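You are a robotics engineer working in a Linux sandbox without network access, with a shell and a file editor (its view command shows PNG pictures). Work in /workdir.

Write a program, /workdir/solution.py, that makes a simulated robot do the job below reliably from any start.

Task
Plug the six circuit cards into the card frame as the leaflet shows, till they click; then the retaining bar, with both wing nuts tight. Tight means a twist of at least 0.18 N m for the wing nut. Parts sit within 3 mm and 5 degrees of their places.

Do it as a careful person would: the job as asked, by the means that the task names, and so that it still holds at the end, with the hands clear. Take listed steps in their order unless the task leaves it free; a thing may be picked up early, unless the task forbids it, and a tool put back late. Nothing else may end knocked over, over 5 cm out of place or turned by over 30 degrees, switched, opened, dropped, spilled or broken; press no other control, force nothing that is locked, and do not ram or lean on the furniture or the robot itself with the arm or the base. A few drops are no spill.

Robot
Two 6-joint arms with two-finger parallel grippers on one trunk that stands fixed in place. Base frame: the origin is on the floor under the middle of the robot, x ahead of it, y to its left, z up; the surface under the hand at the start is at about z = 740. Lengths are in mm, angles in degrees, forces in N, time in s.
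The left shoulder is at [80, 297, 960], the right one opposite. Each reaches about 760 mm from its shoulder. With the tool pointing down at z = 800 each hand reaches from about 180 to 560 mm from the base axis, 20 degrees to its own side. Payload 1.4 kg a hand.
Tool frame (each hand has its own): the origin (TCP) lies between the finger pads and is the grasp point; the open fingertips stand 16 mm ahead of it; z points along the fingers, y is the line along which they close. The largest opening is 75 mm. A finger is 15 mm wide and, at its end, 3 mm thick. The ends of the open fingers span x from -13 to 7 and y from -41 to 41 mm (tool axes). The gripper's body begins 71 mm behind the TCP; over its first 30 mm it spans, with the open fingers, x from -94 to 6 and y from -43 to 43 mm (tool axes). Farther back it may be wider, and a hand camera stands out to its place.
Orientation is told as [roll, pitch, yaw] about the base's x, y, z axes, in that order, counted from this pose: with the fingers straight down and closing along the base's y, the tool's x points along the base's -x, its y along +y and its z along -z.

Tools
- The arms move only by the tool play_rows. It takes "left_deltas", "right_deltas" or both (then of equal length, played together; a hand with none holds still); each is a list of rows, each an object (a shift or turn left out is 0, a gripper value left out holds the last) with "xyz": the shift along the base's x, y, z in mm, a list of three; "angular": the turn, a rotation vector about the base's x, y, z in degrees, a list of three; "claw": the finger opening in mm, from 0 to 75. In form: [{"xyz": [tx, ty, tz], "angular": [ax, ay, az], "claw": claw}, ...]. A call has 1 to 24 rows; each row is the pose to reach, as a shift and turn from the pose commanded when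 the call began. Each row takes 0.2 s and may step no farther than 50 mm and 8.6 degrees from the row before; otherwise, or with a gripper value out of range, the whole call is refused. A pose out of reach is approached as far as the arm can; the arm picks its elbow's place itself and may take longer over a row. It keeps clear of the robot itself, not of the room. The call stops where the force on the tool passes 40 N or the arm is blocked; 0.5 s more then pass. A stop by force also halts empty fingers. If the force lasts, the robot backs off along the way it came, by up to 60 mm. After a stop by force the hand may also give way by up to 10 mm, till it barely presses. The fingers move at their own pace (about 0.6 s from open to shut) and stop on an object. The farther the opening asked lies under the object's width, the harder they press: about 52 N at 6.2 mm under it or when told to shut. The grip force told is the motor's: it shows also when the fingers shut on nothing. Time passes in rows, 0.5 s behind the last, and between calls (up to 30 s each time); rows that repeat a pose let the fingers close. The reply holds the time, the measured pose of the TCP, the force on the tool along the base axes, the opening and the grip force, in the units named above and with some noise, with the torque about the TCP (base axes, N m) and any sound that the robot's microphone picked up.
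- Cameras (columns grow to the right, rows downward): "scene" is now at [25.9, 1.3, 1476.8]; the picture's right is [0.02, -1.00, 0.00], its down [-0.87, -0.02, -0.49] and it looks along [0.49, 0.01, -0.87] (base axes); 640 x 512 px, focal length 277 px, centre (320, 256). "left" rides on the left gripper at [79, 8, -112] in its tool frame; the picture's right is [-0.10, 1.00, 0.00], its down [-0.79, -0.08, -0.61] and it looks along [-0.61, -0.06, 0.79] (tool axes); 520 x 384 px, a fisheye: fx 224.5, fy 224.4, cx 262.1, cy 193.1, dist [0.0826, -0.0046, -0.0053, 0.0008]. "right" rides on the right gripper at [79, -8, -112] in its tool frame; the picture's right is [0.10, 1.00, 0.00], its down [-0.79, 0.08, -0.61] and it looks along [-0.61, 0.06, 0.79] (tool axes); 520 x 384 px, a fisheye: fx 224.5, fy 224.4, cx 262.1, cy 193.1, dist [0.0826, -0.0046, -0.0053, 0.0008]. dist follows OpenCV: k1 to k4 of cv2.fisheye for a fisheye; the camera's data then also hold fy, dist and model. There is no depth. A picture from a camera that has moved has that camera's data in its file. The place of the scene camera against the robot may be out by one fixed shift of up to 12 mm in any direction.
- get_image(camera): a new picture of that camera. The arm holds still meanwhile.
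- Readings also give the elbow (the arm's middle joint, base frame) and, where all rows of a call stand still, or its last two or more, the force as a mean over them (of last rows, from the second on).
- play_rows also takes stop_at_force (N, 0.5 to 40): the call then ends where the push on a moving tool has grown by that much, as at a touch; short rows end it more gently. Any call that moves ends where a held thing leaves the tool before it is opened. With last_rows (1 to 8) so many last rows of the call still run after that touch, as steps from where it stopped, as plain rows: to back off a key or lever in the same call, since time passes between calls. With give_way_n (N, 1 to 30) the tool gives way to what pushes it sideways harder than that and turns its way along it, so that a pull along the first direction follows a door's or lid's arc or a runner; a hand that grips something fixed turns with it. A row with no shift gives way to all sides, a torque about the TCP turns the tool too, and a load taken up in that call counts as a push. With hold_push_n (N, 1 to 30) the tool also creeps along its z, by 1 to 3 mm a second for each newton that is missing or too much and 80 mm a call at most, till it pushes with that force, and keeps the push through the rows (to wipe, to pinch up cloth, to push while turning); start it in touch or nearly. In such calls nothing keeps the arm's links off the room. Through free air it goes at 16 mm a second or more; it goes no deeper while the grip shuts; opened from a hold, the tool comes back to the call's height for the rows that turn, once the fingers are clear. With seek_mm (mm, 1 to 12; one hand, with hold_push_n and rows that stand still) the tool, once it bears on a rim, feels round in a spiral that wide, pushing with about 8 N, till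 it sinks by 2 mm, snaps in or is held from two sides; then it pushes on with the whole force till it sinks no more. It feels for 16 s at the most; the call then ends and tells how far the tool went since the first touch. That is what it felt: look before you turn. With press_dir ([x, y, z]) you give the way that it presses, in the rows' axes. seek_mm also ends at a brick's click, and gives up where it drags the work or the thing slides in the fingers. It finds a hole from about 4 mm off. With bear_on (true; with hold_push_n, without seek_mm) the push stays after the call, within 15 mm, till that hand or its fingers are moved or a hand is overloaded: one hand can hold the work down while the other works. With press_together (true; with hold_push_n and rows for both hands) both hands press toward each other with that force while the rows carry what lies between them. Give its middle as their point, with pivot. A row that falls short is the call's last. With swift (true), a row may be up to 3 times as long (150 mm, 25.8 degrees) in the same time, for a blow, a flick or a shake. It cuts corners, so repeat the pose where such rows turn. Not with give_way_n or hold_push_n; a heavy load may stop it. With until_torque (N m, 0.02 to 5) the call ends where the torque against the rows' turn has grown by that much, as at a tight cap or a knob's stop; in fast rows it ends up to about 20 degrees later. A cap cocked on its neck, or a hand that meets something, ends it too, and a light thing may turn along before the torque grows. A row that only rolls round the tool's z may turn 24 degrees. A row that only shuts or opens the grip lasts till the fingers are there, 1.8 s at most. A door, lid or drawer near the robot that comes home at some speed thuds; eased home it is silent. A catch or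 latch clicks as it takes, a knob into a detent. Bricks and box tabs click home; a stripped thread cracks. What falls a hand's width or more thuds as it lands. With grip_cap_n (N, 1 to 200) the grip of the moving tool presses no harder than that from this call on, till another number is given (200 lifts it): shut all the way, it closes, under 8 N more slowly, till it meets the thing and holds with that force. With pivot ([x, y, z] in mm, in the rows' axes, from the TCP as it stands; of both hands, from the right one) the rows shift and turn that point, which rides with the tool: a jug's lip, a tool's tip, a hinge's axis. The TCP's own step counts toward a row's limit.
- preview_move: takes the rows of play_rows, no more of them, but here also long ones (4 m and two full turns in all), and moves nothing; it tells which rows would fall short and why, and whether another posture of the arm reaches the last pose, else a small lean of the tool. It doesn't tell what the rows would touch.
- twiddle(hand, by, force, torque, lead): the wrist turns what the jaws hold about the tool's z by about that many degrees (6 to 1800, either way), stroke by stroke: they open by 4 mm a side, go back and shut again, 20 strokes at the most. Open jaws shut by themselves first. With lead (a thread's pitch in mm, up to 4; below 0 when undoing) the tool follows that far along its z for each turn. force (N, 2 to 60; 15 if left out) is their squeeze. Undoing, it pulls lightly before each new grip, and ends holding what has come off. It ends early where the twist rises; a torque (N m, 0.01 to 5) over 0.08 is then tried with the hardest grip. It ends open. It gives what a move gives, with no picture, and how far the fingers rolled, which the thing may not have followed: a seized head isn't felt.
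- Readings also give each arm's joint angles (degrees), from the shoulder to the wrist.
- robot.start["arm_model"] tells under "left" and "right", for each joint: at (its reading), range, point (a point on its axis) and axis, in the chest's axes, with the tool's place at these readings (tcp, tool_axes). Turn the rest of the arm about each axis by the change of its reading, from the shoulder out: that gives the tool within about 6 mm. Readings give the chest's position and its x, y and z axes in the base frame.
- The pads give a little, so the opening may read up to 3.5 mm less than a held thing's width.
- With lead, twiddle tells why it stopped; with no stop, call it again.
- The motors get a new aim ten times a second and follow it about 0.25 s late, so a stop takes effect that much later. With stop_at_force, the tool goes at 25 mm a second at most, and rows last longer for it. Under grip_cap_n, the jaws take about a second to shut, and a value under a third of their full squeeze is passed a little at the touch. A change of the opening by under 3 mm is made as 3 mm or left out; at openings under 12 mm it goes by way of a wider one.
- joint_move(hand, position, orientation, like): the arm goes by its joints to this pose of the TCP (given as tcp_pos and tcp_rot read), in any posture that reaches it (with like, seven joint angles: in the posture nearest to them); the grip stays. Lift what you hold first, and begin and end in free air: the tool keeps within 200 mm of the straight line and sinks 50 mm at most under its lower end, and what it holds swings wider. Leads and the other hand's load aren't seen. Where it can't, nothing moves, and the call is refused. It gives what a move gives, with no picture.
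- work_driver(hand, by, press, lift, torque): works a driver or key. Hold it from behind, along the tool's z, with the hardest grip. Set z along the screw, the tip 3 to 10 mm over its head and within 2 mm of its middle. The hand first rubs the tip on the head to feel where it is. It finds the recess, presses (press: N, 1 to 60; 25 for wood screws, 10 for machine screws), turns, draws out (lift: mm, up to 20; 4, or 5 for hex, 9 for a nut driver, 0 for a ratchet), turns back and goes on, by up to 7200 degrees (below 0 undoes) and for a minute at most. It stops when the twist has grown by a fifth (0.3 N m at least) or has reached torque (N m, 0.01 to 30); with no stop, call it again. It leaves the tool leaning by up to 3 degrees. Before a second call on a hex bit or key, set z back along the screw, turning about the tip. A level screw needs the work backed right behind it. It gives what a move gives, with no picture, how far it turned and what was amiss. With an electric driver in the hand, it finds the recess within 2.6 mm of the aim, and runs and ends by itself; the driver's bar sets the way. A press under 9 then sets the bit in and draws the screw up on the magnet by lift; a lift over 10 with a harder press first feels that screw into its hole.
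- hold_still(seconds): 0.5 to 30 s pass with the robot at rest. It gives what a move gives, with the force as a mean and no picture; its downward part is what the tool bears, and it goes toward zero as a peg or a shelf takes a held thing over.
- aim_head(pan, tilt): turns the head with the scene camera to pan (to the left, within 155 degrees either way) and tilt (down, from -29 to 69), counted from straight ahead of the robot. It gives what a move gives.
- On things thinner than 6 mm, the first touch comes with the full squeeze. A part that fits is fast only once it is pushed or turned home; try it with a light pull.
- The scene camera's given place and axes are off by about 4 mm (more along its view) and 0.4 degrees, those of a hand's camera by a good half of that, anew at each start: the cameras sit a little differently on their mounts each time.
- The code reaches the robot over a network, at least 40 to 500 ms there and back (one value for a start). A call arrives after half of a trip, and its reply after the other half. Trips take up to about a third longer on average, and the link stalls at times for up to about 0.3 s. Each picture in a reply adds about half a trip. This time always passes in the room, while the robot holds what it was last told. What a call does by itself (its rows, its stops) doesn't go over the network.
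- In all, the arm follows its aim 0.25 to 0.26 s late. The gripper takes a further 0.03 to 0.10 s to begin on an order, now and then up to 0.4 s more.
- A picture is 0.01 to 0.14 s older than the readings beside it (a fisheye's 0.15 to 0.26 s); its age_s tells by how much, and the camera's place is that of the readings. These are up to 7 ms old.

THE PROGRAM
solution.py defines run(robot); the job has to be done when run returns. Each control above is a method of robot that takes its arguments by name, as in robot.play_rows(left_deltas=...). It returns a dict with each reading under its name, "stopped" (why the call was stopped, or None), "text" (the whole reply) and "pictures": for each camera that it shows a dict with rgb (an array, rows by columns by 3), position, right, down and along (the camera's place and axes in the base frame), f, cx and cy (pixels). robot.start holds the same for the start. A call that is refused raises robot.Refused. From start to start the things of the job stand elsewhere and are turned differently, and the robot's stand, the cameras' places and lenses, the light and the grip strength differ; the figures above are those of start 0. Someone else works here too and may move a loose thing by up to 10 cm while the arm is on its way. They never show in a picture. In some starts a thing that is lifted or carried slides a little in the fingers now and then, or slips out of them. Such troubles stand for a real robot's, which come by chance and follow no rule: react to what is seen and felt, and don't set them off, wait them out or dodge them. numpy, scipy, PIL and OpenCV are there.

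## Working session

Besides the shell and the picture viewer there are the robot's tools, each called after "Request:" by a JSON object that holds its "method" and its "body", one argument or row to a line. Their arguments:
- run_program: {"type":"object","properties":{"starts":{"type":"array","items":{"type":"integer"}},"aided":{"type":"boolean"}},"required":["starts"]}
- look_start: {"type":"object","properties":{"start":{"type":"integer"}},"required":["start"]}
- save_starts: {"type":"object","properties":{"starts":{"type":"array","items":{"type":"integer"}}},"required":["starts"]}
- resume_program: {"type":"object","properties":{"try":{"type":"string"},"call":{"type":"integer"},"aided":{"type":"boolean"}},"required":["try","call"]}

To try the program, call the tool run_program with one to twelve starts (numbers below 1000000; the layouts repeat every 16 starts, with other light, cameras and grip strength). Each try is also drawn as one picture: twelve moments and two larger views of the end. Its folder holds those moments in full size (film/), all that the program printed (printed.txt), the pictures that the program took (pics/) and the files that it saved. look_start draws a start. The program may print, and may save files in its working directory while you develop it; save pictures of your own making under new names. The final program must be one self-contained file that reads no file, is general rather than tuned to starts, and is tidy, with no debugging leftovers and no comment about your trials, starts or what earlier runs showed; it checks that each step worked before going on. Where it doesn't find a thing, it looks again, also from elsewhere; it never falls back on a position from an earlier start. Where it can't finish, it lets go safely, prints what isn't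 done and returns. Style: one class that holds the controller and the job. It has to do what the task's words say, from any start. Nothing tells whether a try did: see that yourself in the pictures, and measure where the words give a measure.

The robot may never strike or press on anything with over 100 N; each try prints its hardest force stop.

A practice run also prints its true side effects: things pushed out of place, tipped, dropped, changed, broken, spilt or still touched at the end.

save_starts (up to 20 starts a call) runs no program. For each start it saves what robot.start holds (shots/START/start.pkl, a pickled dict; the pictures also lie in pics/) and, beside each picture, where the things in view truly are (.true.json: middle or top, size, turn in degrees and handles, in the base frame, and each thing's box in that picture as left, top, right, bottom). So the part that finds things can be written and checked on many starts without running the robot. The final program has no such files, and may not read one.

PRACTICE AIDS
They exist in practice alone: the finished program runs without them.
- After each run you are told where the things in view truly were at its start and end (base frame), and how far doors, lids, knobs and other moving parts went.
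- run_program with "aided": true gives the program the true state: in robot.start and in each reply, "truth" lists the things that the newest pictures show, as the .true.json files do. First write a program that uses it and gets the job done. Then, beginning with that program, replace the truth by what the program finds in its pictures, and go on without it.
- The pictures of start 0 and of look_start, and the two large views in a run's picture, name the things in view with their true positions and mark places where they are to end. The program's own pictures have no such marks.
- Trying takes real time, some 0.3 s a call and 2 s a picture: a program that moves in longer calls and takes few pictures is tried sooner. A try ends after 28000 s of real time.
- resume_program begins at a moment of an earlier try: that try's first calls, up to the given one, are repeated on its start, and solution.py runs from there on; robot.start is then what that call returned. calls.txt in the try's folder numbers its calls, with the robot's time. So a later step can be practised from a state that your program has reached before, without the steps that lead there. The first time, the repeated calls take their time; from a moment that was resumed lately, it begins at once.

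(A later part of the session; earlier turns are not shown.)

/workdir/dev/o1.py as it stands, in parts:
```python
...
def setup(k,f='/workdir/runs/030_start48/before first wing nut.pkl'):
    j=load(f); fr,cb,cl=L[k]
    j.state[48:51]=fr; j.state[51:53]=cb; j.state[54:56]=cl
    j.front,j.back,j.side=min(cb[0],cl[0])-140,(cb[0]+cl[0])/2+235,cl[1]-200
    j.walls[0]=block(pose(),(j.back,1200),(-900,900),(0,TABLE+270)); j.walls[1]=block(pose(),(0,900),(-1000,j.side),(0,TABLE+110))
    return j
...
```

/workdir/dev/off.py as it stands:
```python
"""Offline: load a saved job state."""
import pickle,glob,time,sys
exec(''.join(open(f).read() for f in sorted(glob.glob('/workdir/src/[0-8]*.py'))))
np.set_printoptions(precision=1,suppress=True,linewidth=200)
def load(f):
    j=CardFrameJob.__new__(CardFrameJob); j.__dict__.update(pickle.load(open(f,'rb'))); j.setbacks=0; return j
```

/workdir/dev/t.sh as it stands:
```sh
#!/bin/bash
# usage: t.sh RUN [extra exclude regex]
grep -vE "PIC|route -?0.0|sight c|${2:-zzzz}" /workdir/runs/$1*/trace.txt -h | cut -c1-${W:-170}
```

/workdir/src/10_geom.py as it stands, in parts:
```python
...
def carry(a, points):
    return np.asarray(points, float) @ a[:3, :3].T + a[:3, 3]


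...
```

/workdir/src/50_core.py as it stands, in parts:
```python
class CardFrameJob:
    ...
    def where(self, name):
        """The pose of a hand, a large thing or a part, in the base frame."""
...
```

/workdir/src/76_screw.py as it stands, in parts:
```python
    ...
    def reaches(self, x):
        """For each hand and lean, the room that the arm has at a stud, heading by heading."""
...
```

```bash
cd /workdir && W=150 dev/t.sh 031 "sight|refit|miss " | cut -c1-150 | head -230
```

```text
166 330s SAVE before first wing nut 166 wall 416 cpu 0
166 330s plan namespace(cost=np.float64(0.0), room=np.float64(23.0), hand='left', lean=0, first=np.float64(59.02164569105881), sweep=180)
168 335s places [(0.6, array([ 315., -160.])), (0.27, array([ 188., -222.])), (0.18, array([ 319., -219.])), (0.18, array([ 231., -320.]))]
170 340s places [(0.6, array([ 312., -160.])), (0.45, array([ 504., -306.])), (0.16, array([ 476., -446.])), (0.15, array([ 486., -235.]))]
172 345s places [(0.55, array([ 509., -305.])), (0.26, array([715., -58.])), (0.2, array([ 478., -454.])), (0.18, array([ 635., -152.]))]
175 352s places [(0.6, array([ 315., -163.]))]
177 357s places [(0.56, array([ 315., -159.]))]
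177 357s study first wing nut 0.55667114 q0.76 n275 91.39 [-71.25 -92.72 17.69]
180 365s places [(0.43, array([ 514., -300.])), (0.12, array([ 554., -314.])), (0.12, array([ 546., -334.])), (0.08, array([ 551., -259.]))]
182 370s places [(0.48, array([ 511., -300.])), (0.16, array([ 557., -329.])), (0.12, array([ 492., -263.])), (0.1, array([ 486., -345.]))]
182 370s study second wing nut 0.44961733 q0.70 n331 89.44 [ 52.21 118.28 16.24]
182 370s MOVE left False 4.34 [333.51 -61.14 741.23] 11.39 [ 54. 48. 96. -0. 61. -33.]
191 398s at [-1.48 1.06 0.07 -0.89 -0.18 -0.47]
192 400s width 30.70
194 402s TRUTH wing nut (309.0, -159.0, 777.0, 174.0, 89)
194 402s in hand [-1.43 0.28 0.72 -0.31 0.02 0.76]
196 408s TRUTH wing nut (330.0, -55.0, 765.0, 124.0, 10)
196 408s TRUTH wing nut (502.0, -302.0, 756.0, -125.0, 90)
198 412s TRUTH wing nut (331.0, -59.0, 751.0, 123.0, 10)
199 414s lowered [-1.3 0.94 3.61 0.41 0.52 0.25] [-1.1, 3.2, 2.6]
207 436s TRUTH wing nut (330.0, -60.0, 749.0, 123.0, 0)
207 436s TRUTH wing nut (502.0, -302.0, 756.0, -125.0, 90)
207 436s places [(0.36, array([331., -64.])), (0.11, array([357., -18.])), (0.07, array([378., -51.]))]
209 441s places [(0.44, array([334., -64.]))]
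209 441s study first wing nut 0.37571645 q0.71 n354 4.33 [-181.79 -77.97 1.25]
209 441s plan namespace(cost=np.float64(0.0), room=np.float64(23.0), hand='left', lean=0, first=np.float64(59.11754099519372), sweep=180)
209 441s MOVE left True 0.43 [0. 0. 0.] 180.00 [ 59. 53. 79. 48. 90. -90.]
221 476s at [ 0.4 -0.85 1.03 -0.09 0.24 0.53]
222 478s width 30.80
224 480s TRUTH wing nut (328.0, -59.0, 773.0, 124.0, 0)
224 480s in hand [-0.23 0.02 0.78 -0.09 0.11 0.21]
227 487s TRUTH wing nut (344.0, 130.0, 892.0, -123.0, 1)
227 487s TRUTH wing nut (502.0, -302.0, 756.0, -125.0, 90)
229 490s TRUTH wing nut (344.0, 130.0, 878.0, -123.0, 1)
230 494s lowered [-0.09 -0.21 2.95 -0.12 -0.04 -0.21] [1.2, -1.8, 5.0]
231 494s TRUTH wing nut (344.0, 129.0, 870.0, -123.0, 0)
231 494s TRUTH wing nut (502.0, -302.0, 756.0, -125.0, 90)
231 494s holes [[-0.14 -0.45 -5.49]]
236 503s nut [-118.1 0.11 121.45] 121.70 56.67
240 513s GRIP False 11.10 -0.30 0.00 [-0.02 -0.05 0.65 -0.12 0.08 0.15]
241 516s twist 0.05 0.09 11.10
245 523s TRUTH wing nut (344.0, 129.0, 870.0, 149.0, 0)
245 523s nut [-118.16 -0.02 121.37] 121.43 -30.45
246 526s GRIP True 30.80 0.48 89.22 [ 0.36 0.24 1.77 -0.21 0.02 0.22]
248 532s twist 0.16 0.04 30.80
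252 542s TRUTH wing nut (344.0, 129.0, 870.0, -29.0, 0)
252 542s TRUTH wing nut (502.0, -302.0, 756.0, -125.0, 90)
252 542s nut [-118.23 0.09 120.94] 121.01 150.94
253 544s GRIP True 30.80 1.56 268.14 [ 0.26 -0.14 0.8 -0.2 0.1 -0.12]
255 551s twist 0.05 0.03 30.80
256 552s twist 0.04 0.09 30.80
260 562s TRUTH wing nut (344.0, 129.0, 869.0, 149.0, 0)
260 562s nut [-118.22 0.1 120.59] 120.59 -30.36
261 564s GRIP True 30.80 -0.00 449.70 [ 0.29 0.08 0.43 -0.1 0.23 0.12]
263 570s twist 0.00 0.06 30.80
267 580s TRUTH wing nut (344.0, 129.0, 869.0, -31.0, 0)
267 580s TRUTH wing nut (502.0, -302.0, 756.0, -125.0, 90)
267 580s nut [-118.15 0.08 120.08] 120.19 150.04
268 582s GRIP True 30.80 0.04 629.66 [ 0.04 0. 1.33 -0.09 0.17 -0.13]
270 589s twist 0.08 0.04 30.80
274 598s TRUTH wing nut (344.0, 129.0, 869.0, 150.0, 0)
274 598s nut [-118.22 0.11 119.58] 119.76 -29.71
275 600s GRIP True 30.80 0.41 809.30 [ 0.4 -0.03 0.46 -0.08 0.02 -0.05]
277 607s twist 0.02 0.01 30.80
281 617s TRUTH wing nut (344.0, 129.0, 868.0, -30.0, 0)
281 617s TRUTH wing nut (502.0, -302.0, 756.0, -125.0, 90)
281 617s nut [-118.11 0.03 119.35] 119.30 149.98
282 618s GRIP True 30.80 0.46 989.25 [ 0.42 -0.09 -0.99 0.13 0.27 0.29]
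284 625s twist 0.09 0.05 30.80
288 635s TRUTH wing nut (344.0, 129.0, 868.0, 151.0, 0)
288 635s nut [-118.17 -0. 118.92] 118.92 -29.09
289 637s GRIP True 30.80 1.31 1168.40 [-0.03 -0.06 -0.44 0.04 0.08 0.07]
291 644s twist 0.10 0.05 30.80
292 645s twist 0.09 0.03 30.80
296 655s TRUTH wing nut (344.0, 129.0, 867.0, -30.0, 0)
296 655s TRUTH wing nut (502.0, -302.0, 756.0, -125.0, 90)
296 655s nut [-118.16 0.02 118.59] 118.52 150.88
297 657s GRIP True 30.80 0.60 1349.11 [ 0. 0.39 1. -0.08 -0. 0.13]
299 664s twist 0.14 0.02 30.80
303 674s TRUTH wing nut (344.0, 129.0, 867.0, 151.0, 0)
303 674s nut [-118.24 0.03 118.14] 118.14 -28.75
304 676s GRIP True 30.80 1.46 1528.25 [-0.14 0.18 0.28 -0.09 0.09 0.28]
305 677s twist 0.12 0.01 30.80
306 679s twist 0.03 0.05 30.80
307 681s twist 0.05 0.05 30.80
308 682s twist 0.05 0.07 30.80
309 684s twist 0.03 0.06 30.80
310 686s twist 0.13 0.05 30.80
311 688s twist 0.04 0.03 30.80
312 689s twist 0.04 0.06 30.80
316 699s TRUTH wing nut (344.0, 129.0, 867.0, -30.0, 0)
316 699s TRUTH wing nut (502.0, -302.0, 756.0, -125.0, 90)
316 699s nut [-118.12 -0. 117.74] 117.74 150.72
317 701s GRIP True 30.80 0.39 1709.32 [ 0.09 0.07 0.63 -0.36 0.07 -0.22]
318 703s twist 0.07 0.09 30.80
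319 704s twist 0.06 0.04 30.80
320 706s twist 0.02 0.07 30.80
321 708s twist 0.05 0.06 30.80
322 710s twist 0.06 0.07 30.80
323 711s twist 0.06 0.06 30.80
324 713s twist 0.07 0.05 30.80
325 715s twist 0.19 0.05 30.80
329 724s TRUTH wing nut (344.0, 129.0, 866.0, 151.0, 0)
329 724s nut [-118.17 0.03 117.39] 117.34 -28.46
330 726s GRIP True 30.70 0.81 1888.90 [-0.02 0.27 0.72 0.02 0.04 0.15]
331 728s twist 0.04 0.04 30.70
332 729s twist 0.07 0.04 30.70
333 731s twist 0.04 0.05 30.70
334 733s twist 0.02 0.06 30.80
335 734s twist 0.06 0.03 30.80
336 736s twist 0.02 0.04 30.80
337 738s twist 0.10 0.03 30.80
338 739s twist 0.08 0.03 30.80
342 749s TRUTH wing nut (344.0, 129.0, 866.0, -30.0, 0)
342 749s TRUTH wing nut (502.0, -302.0, 756.0, -125.0, 90)
342 749s nut [-118.15 0. 117.06] 116.96 150.47
343 751s GRIP True 30.80 0.57 2069.14 [ 0.83 0.19 0.12 -0.09 0.09 0.11]
344 753s twist 0.09 0.03 30.80
345 754s twist 0.07 0.02 30.80
346 756s twist 0.05 0.06 30.80
347 758s twist 0.08 0.07 30.80
348 759s twist 0.20 0.13 30.80
349 760s twist 0.24 0.20 30.80
350 762s twist 0.29 0.29 30.80
351 763s twist 0.35 0.31 30.80
352 764s TIGHT 2196.78 0.27
353 766s SAVE before second wing nut 353 wall 965 cpu 21
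353 766s plan namespace(cost=np.float64(2.775), room=np.float64(18.639425253265387), hand='right', lean=15, first=np.float64(68.73239075692094), sweep
353 766s MOVE right False 3.10 [ 485. -298.44 751.02] 9.44 [ 8. 36. 120. -12. 119. 34.]
359 782s TRUTH wing nut (344.0, 129.0, 866.0, -157.0, 0)
361 785s at [ 0.31 -0.84 0.42 0.54 0.42 0.51]
362 787s width 30.70
364 790s TRUTH wing nut (502.0, -302.0, 781.0, -125.0, 90)
364 790s in hand [-1.6 -0.11 0.48 0.31 0.29 -0.64]
364 790s route -1.45 13 24
367 797s TRUTH wing nut (480.0, -296.0, 780.0, 5.0, 11)
369 801s TRUTH wing nut (344.0, 129.0, 866.0, -157.0, 0)
369 801s TRUTH wing nut (483.0, -294.0, 765.0, 5.0, 11)
371 804s TRUTH wing nut (479.0, -294.0, 766.0, 6.0, 11)
372 806s lowered [-0.57 -0.28 0.38 0.08 0.1 -0.08] [-1.7, -0.1, 0.5]
375 811s route -0.91 32 34
378 820s TRUTH wing nut (344.0, 129.0, 866.0, -157.0, 0)
378 820s TRUTH wing nut (479.0, -293.0, 759.0, 6.0, 0)
378 820s places [(0.37, array([ 486., -299.])), (0.16, array([ 488., -254.])), (0.13, array([ 530., -343.])), (0.07, array([ 453., -343.]))]
378 820s route -1.20 9 14
380 825s places [(0.26, array([ 486., -291.])), (0.12, array([ 483., -253.])), (0.11, array([ 503., -253.])), (0.09, array([ 490., -343.]))]
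380 825s study second wing nut 0.2899746 q0.71 n299 0.46 [40.03 86.8 10.77]
380 825s plan namespace(cost=np.float64(2.775), room=np.float64(18.440528959267382), hand='right', lean=15, first=np.float64(68.76290348194092), sweep
380 825s MOVE right True 0.67 [0. 0. 0.] 170.00 [ -1. 45. 89. 44. 100. 83.]
387 841s at [-0.4 1.59 -1.45 -0. -0.17 0.46]
388 842s width 30.80
390 845s TRUTH wing nut (477.0, -292.0, 781.0, 6.0, 0)
390 845s in hand [-0.19 -0.06 0.78 0.04 0.28 0.18]
393 852s TRUTH wing nut (344.0, 129.0, 866.0, -157.0, 0)
393 852s TRUTH wing nut (477.0, -64.0, 889.0, 119.0, 1)
395 855s TRUTH wing nut (478.0, -65.0, 882.0, 119.0, 1)
396 859s lowered [ 0.21 -1.23 1.06 -0.28 0. 0.16] [1.9, 1.7, -0.1]
397 859s TRUTH wing nut (344.0, 129.0, 866.0, -157.0, 0)
397 859s TRUTH wing nut (480.0, -64.0, 870.0, 119.0, 0)
397 859s holes [[ 0.28 -1.39 -7.47]]
402 867s nut [117.92 0. 121.37] 121.70 118.43
404 872s nut [117.85 -0.06 121.25] 121.60 118.14
406 875s nut [117.81 -0.01 121.25] 121.50 118.96
407 876s GRIP True 30.80 -40.29 0.00 [ 0.32 0.2 0.44 -0.39 -0.02 -0.19]
408 879s twist 0.12 0.09 30.80
412 888s GRIP False 11.10 0.34 49.36 [ 0.63 0.52 2.53 -0.15 0.14 -0.1 ]
413 892s twist 0.15 0.05 11.10
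417 899s TRUTH wing nut (480.0, -64.0, 870.0, -20.0, 0)
417 899s nut [118. 0.12 121.08] 121.11 -20.91
418 901s GRIP True 30.90 0.68 139.02 [ 0.92 0.17 2.43 0.1 0.33 -0.02]
419 905s twist 0.05 0.06 30.90
423 914s GRIP False 11.10 0.30 229.38 [ 0.62 0.28 1.47 -0.05 0.12 0.2 ]
424 918s twist 0.07 0.02 11.10
428 925s TRUTH wing nut (344.0, 129.0, 866.0, -157.0, 0)
428 925s TRUTH wing nut (480.0, -64.0, 870.0, 160.0, 0)
428 925s nut [117.9 0.09 120.88] 120.70 158.61
429 926s GRIP True 30.90 0.62 319.06 [ 1.57 0.24 0.86 0.13 0.36 -0.06]
430 930s twist 0.07 0.07 30.90
434 938s GRIP False 11.10 0.51 409.17 [-0.37 0.17 -1.38 -0.15 0.25 0.02]
435 942s twist 0.08 0.07 11.10
439 950s TRUTH wing nut (480.0, -64.0, 869.0, -20.0, 0)
439 950s nut [117.93 0.18 120.53] 120.36 -21.63
440 952s GRIP True 30.80 0.54 499.14 [-0.56 0.22 -0.86 -0.02 0.11 0.09]
441 955s twist 0.08 0.03 30.80
446 966s GRIP False 11.10 0.57 589.11 [0.88 0.19 0.82 0.04 0.2 0.31]
447 970s twist 0.07 0.09 11.10
451 978s TRUTH wing nut (344.0, 129.0, 866.0, -157.0, 0)
451 978s TRUTH wing nut (480.0, -64.0, 869.0, 160.0, 0)
451 978s nut [117.92 0.11 120.17] 120.01 158.62
452 979s GRIP True 30.80 0.71 678.97 [0.21 0.45 1.19 0.12 0.38 0.22]
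453 983s twist 0.02 0.06 30.80
457 992s GRIP False 11.10 0.49 769.19 [ 0.77 0.4 -0.44 -0.08 0.07 0.19]
458 995s twist 0.07 0.05 11.10
462 1003s TRUTH wing nut (479.0, -64.0, 869.0, -20.0, 0)
462 1003s nut [117.9 0.09 119.88] 119.66 -21.20
463 1004s GRIP True 30.80 0.67 859.01 [-0.43 0.31 -0.49 -0.07 -0.14 0.06]
464 1008s twist 0.06 0.04 30.80
468 1016s GRIP False 11.10 0.47 949.19 [-0.09 0.53 0.89 0.14 0.26 0.17]
469 1020s twist 0.07 0.03 11.10
473 1027s TRUTH wing nut (344.0, 129.0, 866.0, -157.0, 0)
473 1027s TRUTH wing nut (479.0, -64.0, 868.0, 160.0, 0)
473 1027s nut [117.87 0.12 119.59] 119.32 158.79
474 1029s GRIP True 30.80 0.65 1039.01 [0.24 0.17 1.36 0.07 0.3 0.25]
475 1033s twist 0.04 0.08 30.80
479 1042s GRIP False 11.10 0.56 1129.10 [-0.23 0.3 -0.19 -0.02 -0. 0.25]
480 1045s twist 0.07 0.01 11.10
484 1053s TRUTH wing nut (479.0, -64.0, 868.0, -20.0, 0)
484 1053s nut [117.87 0.03 119.2 ] 119.00 -21.87
485 1054s GRIP True 30.80 0.67 1218.98 [ 0.08 0.2 0.62 -0.08 0.23 0.1 ]
486 1058s twist 0.06 0.03 30.80
491 1069s GRIP False 11.10 0.51 1309.15 [0.52 0.42 2.37 0.05 0.43 0.24]
492 1073s twist 0.04 0.08 11.10
497 1082s TRUTH wing nut (344.0, 129.0, 866.0, -157.0, 0)
497 1082s TRUTH wing nut (479.0, -64.0, 867.0, 159.0, 0)
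497 1082s nut [117.96 0.02 118.73] 118.66 158.63
498 1085s GRIP True 30.90 0.47 1399.19 [ 1.11 0.39 0.84 -0.07 0.11 0.11]
499 1088s twist 0.08 0.09 30.90
503 1098s GRIP False 11.10 0.67 1488.99 [ 0.41 0.29 0.44 -0.22 0.11 0.31]
504 1101s twist 0.01 0.06 11.10
508 1109s TRUTH wing nut (479.0, -64.0, 867.0, -21.0, 0)
508 1109s nut [117.81 0.01 118.41] 118.28 -21.77
509 1111s GRIP True 30.80 0.43 1579.23 [-0.79 0.31 0.29 -0.09 0.12 0.17]
510 1112s twist 0.06 0.11 30.80
511 1114s twist 0.03 0.05 30.80
512 1116s twist 0.06 0.06 30.80
513 1118s twist 0.03 0.05 30.80
517 1127s GRIP False 11.10 0.42 1669.23 [ 0.28 0.27 0.62 -0.1 0.22 0.16]
518 1128s twist 0.04 0.04 11.10
519 1130s twist 0.04 0.07 11.10
520 1132s twist 0.07 0.06 11.10
```

View /workdir/runs/031_start48/film.png

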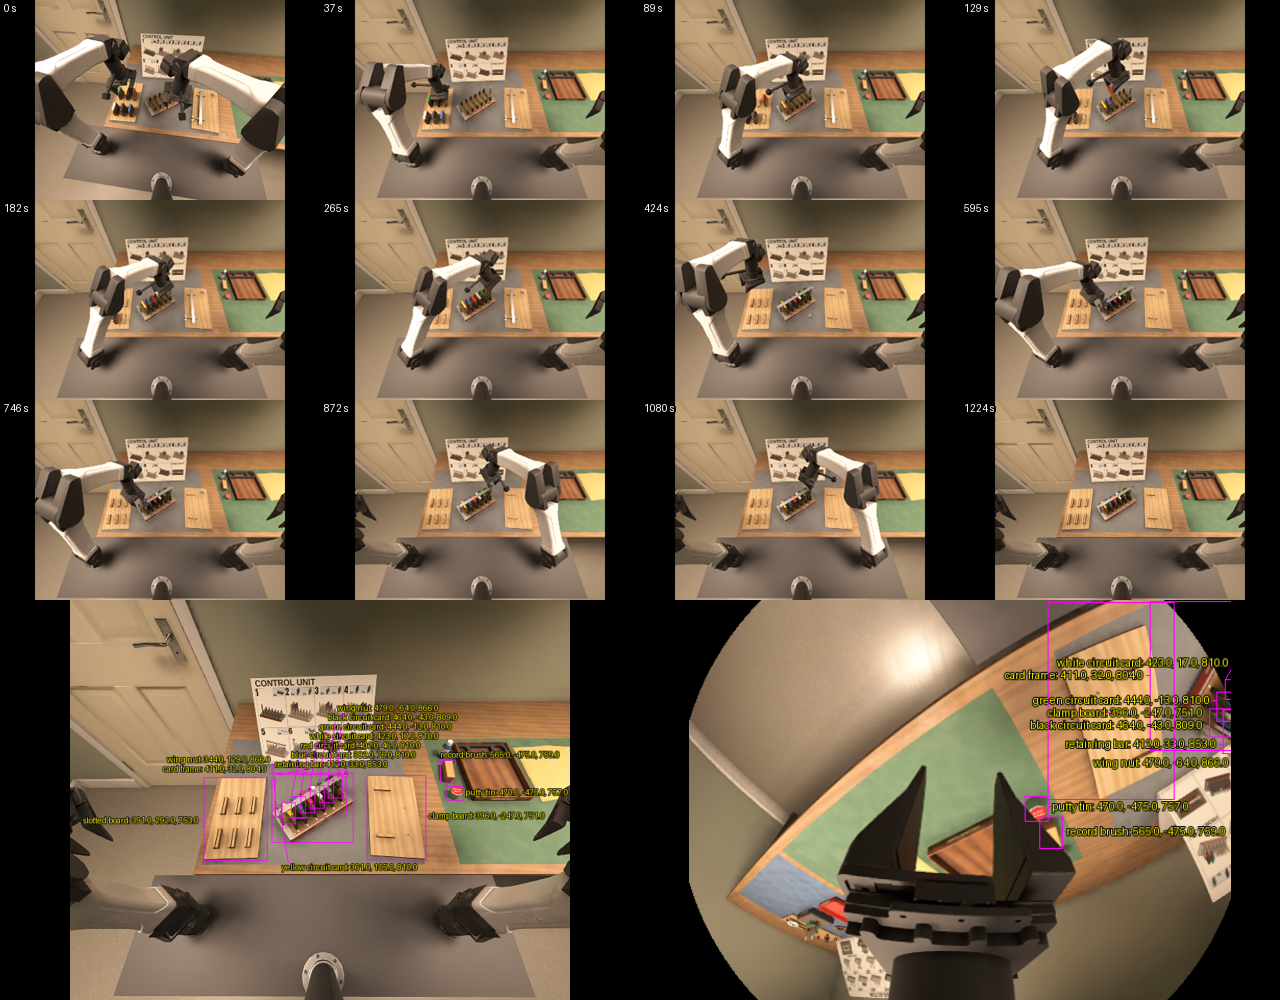

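```bash
cd /workdir && W=150 dev/t.sh 031 "sight|refit|miss " | cut -c1-150 | tail -62; cat runs/031_start48/printed.txt | tail -5; ls runs/031_start48 | head -20
```

```text
480 1045s twist 0.07 0.01 11.10
484 1053s TRUTH wing nut (479.0, -64.0, 868.0, -20.0, 0)
484 1053s nut [117.87 0.03 119.2 ] 119.00 -21.87
485 1054s GRIP True 30.80 0.67 1218.98 [ 0.08 0.2 0.62 -0.08 0.23 0.1 ]
486 1058s twist 0.06 0.03 30.80
491 1069s GRIP False 11.10 0.51 1309.15 [0.52 0.42 2.37 0.05 0.43 0.24]
492 1073s twist 0.04 0.08 11.10
497 1082s TRUTH wing nut (344.0, 129.0, 866.0, -157.0, 0)
497 1082s TRUTH wing nut (479.0, -64.0, 867.0, 159.0, 0)
497 1082s nut [117.96 0.02 118.73] 118.66 158.63
498 1085s GRIP True 30.90 0.47 1399.19 [ 1.11 0.39 0.84 -0.07 0.11 0.11]
499 1088s twist 0.08 0.09 30.90
503 1098s GRIP False 11.10 0.67 1488.99 [ 0.41 0.29 0.44 -0.22 0.11 0.31]
504 1101s twist 0.01 0.06 11.10
508 1109s TRUTH wing nut (479.0, -64.0, 867.0, -21.0, 0)
508 1109s nut [117.81 0.01 118.41] 118.28 -21.77
509 1111s GRIP True 30.80 0.43 1579.23 [-0.79 0.31 0.29 -0.09 0.12 0.17]
510 1112s twist 0.06 0.11 30.80
511 1114s twist 0.03 0.05 30.80
512 1116s twist 0.06 0.06 30.80
513 1118s twist 0.03 0.05 30.80
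517 1127s GRIP False 11.10 0.42 1669.23 [ 0.28 0.27 0.62 -0.1 0.22 0.16]
518 1128s twist 0.04 0.04 11.10
519 1130s twist 0.04 0.07 11.10
520 1132s twist 0.07 0.06 11.10
521 1134s twist 0.05 0.06 11.10
525 1141s TRUTH wing nut (344.0, 129.0, 866.0, -157.0, 0)
525 1141s TRUTH wing nut (479.0, -64.0, 867.0, 160.0, 0)
525 1141s nut [117.95 0.13 118.07] 117.92 158.72
526 1143s GRIP True 30.80 0.45 1759.20 [0.14 0.28 1.41 0.09 0.21 0.04]
527 1145s twist 0.06 0.10 30.80
528 1146s twist 0.04 0.06 30.80
529 1148s twist 0.04 0.07 30.80
530 1150s twist 0.06 0.03 30.80
534 1158s GRIP False 11.10 0.56 1849.09 [0.19 0.12 1. 0.01 0.21 0.14]
535 1160s twist 0.02 0.04 11.10
536 1162s twist 0.09 0.06 11.10
537 1163s twist 0.10 0.06 11.10
538 1165s twist 0.10 0.06 11.10
542 1172s TRUTH wing nut (479.0, -64.0, 866.0, -20.0, 0)
542 1172s nut [117.9 0.14 117.83] 117.57 -20.60
543 1174s GRIP True 30.80 0.72 1938.92 [-0.94 0.04 -1.35 -0.08 -0.15 0.08]
544 1176s twist 0.06 0.06 30.80
545 1178s twist 0.05 0.07 30.80
546 1179s twist 0.06 0.04 30.80
547 1181s twist 0.05 0.06 30.80
551 1190s GRIP False 11.10 0.49 2029.15 [ 1.35 0.38 0.95 -0.07 0.35 0.15]
552 1192s twist 0.01 0.07 11.10
553 1193s twist 0.05 0.07 11.10
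554 1195s twist 0.01 0.08 11.10
555 1197s twist 0.08 0.05 11.10
559 1204s TRUTH wing nut (344.0, 129.0, 866.0, -157.0, 0)
559 1204s TRUTH wing nut (479.0, -64.0, 866.0, 160.0, 0)
559 1204s nut [117.95 0.13 117.4 ] 117.25 159.38
560 1206s GRIP True 30.90 0.69 2118.95 [-0.13 0.16 -0.18 -0.12 -0.03 0.22]
561 1208s twist 0.05 0.05 30.80
562 1209s twist 0.09 0.13 30.80
563 1211s twist 0.26 0.22 30.80
564 1212s twist 0.30 0.28 30.80
565 1213s twist 0.36 0.28 30.80
566 1214s TIGHT 2195.57 0.26
569 1224s END wall 1608 cpu 32
ALL DONE
before first wing nut.pkl
before second wing nut.pkl
calls.txt
film
film.png
pics
printed.txt
snaps.pkl
solution.py
trace.txt
```

```bash
cd /workdir && cat > dev/o2.py <<'E'
__name__='x'
exec(open('/workdir/dev/o1.py').read())
for k,x in ((11,118),(5,118),(5,-118),(9,-118),(13,118)):
    j=setup(k); R=j.reaches(x)
    print(k,x,carry(j.where('frame'),(x,0,0)))
    for r in R:
        if r.rooms.max()>0: print(r.hand[0],'%2d'%r.lean,' '.join('%3d'%v if v>-5 else '  .' for v in r.rooms))
E
python3 dev/o2.py
```

```text
11 118 [643.5 -48.5 740. ]
r 40   .   .   .   .   .   .   .   .   .   .   .   5   9   5   .   .   .   .   .   .   .   .   .   .   .
r 45   .   .   .   .   .   .   .   .   .  10  23  26  25  23  23  10   .   .   .   .   .   .   .   .   .
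5 118 [403.    9.7 740. ]
l  0   1  11  15  14  12  11   9   7   6   4   3   2   2   2   3   4   6   7   9  11  12  14  15  11   1
l  5   0   9  14  14  14  14  14  14  14  14  14  14  14  14  14  14  14  14  14  14  14  14  14   9   0
l 10  -2   7  12  13  15  17  19  20  21  22  23  23  23  23  23  22  21  20  19  17  15  13  12   7  -2
l 15   .   4   9  13  16  20  23  26  28  30  31  32  32  32  31  30  28  26  23  20  16  13   9   4   .
l 20   .   2   7  12  17  22  27  31  35  23  23  23  23  23  23  23  23  23  23  22  17  12   7   2   .
l 25   .  -2   4  11  18  24  31  33  33  23  23  23  23  23  23  23  23  23  23  23  18  11   4  -2   .
l 30   .   .   0   9  18  27  31  31  23  23  23  23  23  23  23  23  23  23  23  23  18   9   0   .   .
l 35   .   .  -3   7  18  29  29  29  23  23  23  23  23  23  23  23  23  23  23  23  18   7  -3   .   .
l 40   .   .   .   5  15  24  27  27  23  23  23  23  23  23  23  23  23  23  23  23  18   5   .   .   .
l 45   .   .   .   .   8  18  25  25  23  25  26  26  22  22  22  26  26  23  23  23  17   2   .   .   .
r  0   0  11  13  11   9   7   5   2   0  -2   .   .   .   .   .  -2   0   2   5   7   9  11  13  11   0
r  5   0   9  11  11  11  11  11  10  10  10  10  10  10  10  10  10  10  10  11  11  11  11  11   9   0
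r 10  -3   7   9  11  12  14  16  17  18  19  20  21  21  21  20  19  18  17  16  14  12  11   9   7  -3
r 15   .   3   6  10  14  17  20  23  26  28  29  30  30  30  29  28  26  23  20  17  14  10   6   3   .
r 20   .  -1   3   9  15  20  23  23  23  23  23  23  23  23  23  23  33  29  25  20  15   9   3  -1   .
r 25   .   .   0   8  15  22  23  23  23  23  23  23  23  23  23  23  35  35  29  22  15   8   0   .   .
r 30   .   .  -3   6  16  23  23  23  23  23  23  23  23  23  23  23  35  36  33  25  16   6  -3   .   .
r 35   .   .   .   4  16  23  23  23  23  23  23  23  23  23  23  23  23  35  36  27  16   4   .   .   .
r 40   .   .   .   2  16  23  23  23  23  23  23  23  23  23  23  23  23  35  36  22  13   2   .   .   .
r 45   .   .   .  -1  15  22  26  26  25  23  23  23  23  23  23  23  23  35  32  16   6  -1   .   .   .
5 -118 [205.  138.3 740. ]
l  0   6   8   5   2   0  -1  -1  -1  -1  -1  -1  -1   0   3   5   8  12  14  10   7   4   2   0  -1  -1
l  5   2   8   5   2   0  -1  -1  -1  -1  -1  -1  -1   0   2   5   8  11  13  10   7   4   2   0  -1  -1
l 10  -1   8   5   3   0  -1  -1  -1  -1  -1  -1  -1   0   2   5   8  11  12   4   2   4   1   0  -1  -1
l 15   .   4   6   3   1   0  -1  -1  -1  -1  -1  -1   0  -2   4   7  11  11  -3  -3   0   1   0  -1   .
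l 20   .   0   6   3   1   0  -1  -1  -1  -1  -1  -1   0   .   4   7  10  11   .   .   .   1   0  -1   .
l 25   .  -4   5   4   1   0  -1  -1  -1  -1  -1  -1   0   .   4   7  10   8   .   .   .   0  -1  -4   .
l 30   .   .   0   4   1   0  -1  -1  -1  -1  -1  -1  -3  -1   3   6   9   8   .   .   .  -4  -1   .   .
l 35   .   .  -4   4   2   0  -1  -1  -1  -1  -1  -2   .  -3   3   6   9   2   .   .   .   .  -4   .   .
l 40   .   .   .   0   2   0  -1  -2  -2  -2  -2  -4   .   .   1   6   8  -1   .   .   .   .   .   .   .
l 45   .   .   .   .   2   0  -1  -2  -2  -2  -2   .   .   .   0   5   8   .   .   .   .   .   .   .   .
r  0   0   3   5   8   9   7   5   3   0  -2   .   .   .   .   .  -2  -1   0   1   3   6   9  12  11   0
r  5   0   2   5   8  11  11  10   7   4   2   0  -1  -1  -1  -1  -1  -1   0   1   3   6   9  11   9   0
r 10  -3   2   5   8  11   2   4   7   4   1   0  -1  -1  -1  -1  -1  -1   0   1   4   6  10   9   7  -3
r 15   .   2   4   7  10  -3  -4  -1   4   1   0  -1  -1  -1  -1  -1  -1   0   1   4   7  10   6   3   .
r 20   .  -1   4   7  10  -4   .   .   1   1   0  -1  -1  -1  -1  -1  -1   0   2   4   7   9   4  -1   .
r 25   .   .   0   7  10  -4   .   .   .   0  -1  -1  -1  -1  -1  -1  -1   0   2   5   8   8   0   .   .
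r 30   .   .  -3   6   9  -4   .   .   .   0  -1  -1  -1  -1  -1  -1  -1   0   2   5   8   6  -3   .   .
r 35   .   .   .   4   8  -4   .   .   .   0  -1  -1  -1  -1  -1  -1  -1   0   2   5   8   4   .   .   .
r 40   .   .   .   .   .  -4   .   .   .   0  -1  -2  -2  -2  -2  -2  -1   0   3   5   9   2   .   .   .
r 45   .   .   .   0   .   .   .   .   .   0  -1  -2  -2  -2  -2  -2  -1   0   3   6   9   0   .   .   .
9 -118 [569.6 150.3 740. ]
l 20   .   .   .   .   .   .   .   .   8  15  18  20  21  20  18  15   8   .   .   .   .   .   .   .   .
l 25   .   .   .   .   .   .   5  19  23  23  23  23  23  23  23  23  23  19   5   .   .   .   .   .   .
l 30   .   .   .   .   .   .  17  23  23  23  23  23  23  23  23  23  23  23  17   .   .   .   .   .   .
l 35   .   .   .   .   .   8  23  23  23  23  23  23  23  23  23  23  23  23  23   8   .   .   .   .   .
l 40   .   .   .   .   .  13  23  23  23  23  23  23  23  23  23  23  23  23  23  13   .   .   .   .   .
l 45   .   .   .   .   .  17  23  23  23  23  23  25  26  24  22  22  25  26  23  17   .   .   .   .   .
13 118 [574.1  26.4 740. ]
l 30   .   .   .   .   .   .   .   .   .   .  10  15  17  15  10   .   .   .   .   .   .   .   .   .   .
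l 35   .   .   .   .   .   .   .   .  11  23  23  23  23  23  23  23  11   .   .   .   .   .   .   .   .
l 40   .   .   .   .   .   .   .  10  23  23  23  23  23  23  23  23  23  10   .   .   .   .   .   .   .
l 45   .   .   .   .   .   .   .  25  23  25  26  23  22  22  25  26  23  23   .   .   .   .   .   .   .
r 35   .   .   .   .   .   .   .   .   .   .   1  11  13  11   1   .   .   .   .   .   .   .   .   .   .
r 40   .   .   .   .   .   .   .   .   .  18  23  23  23  23  23  18   .   .   .   .   .   .   .   .   .
r 45   .   .   .   .   .   .   .   .  21  25  23  23  23  23  23  23  21   .   .   .   .   .   .   .   .
```

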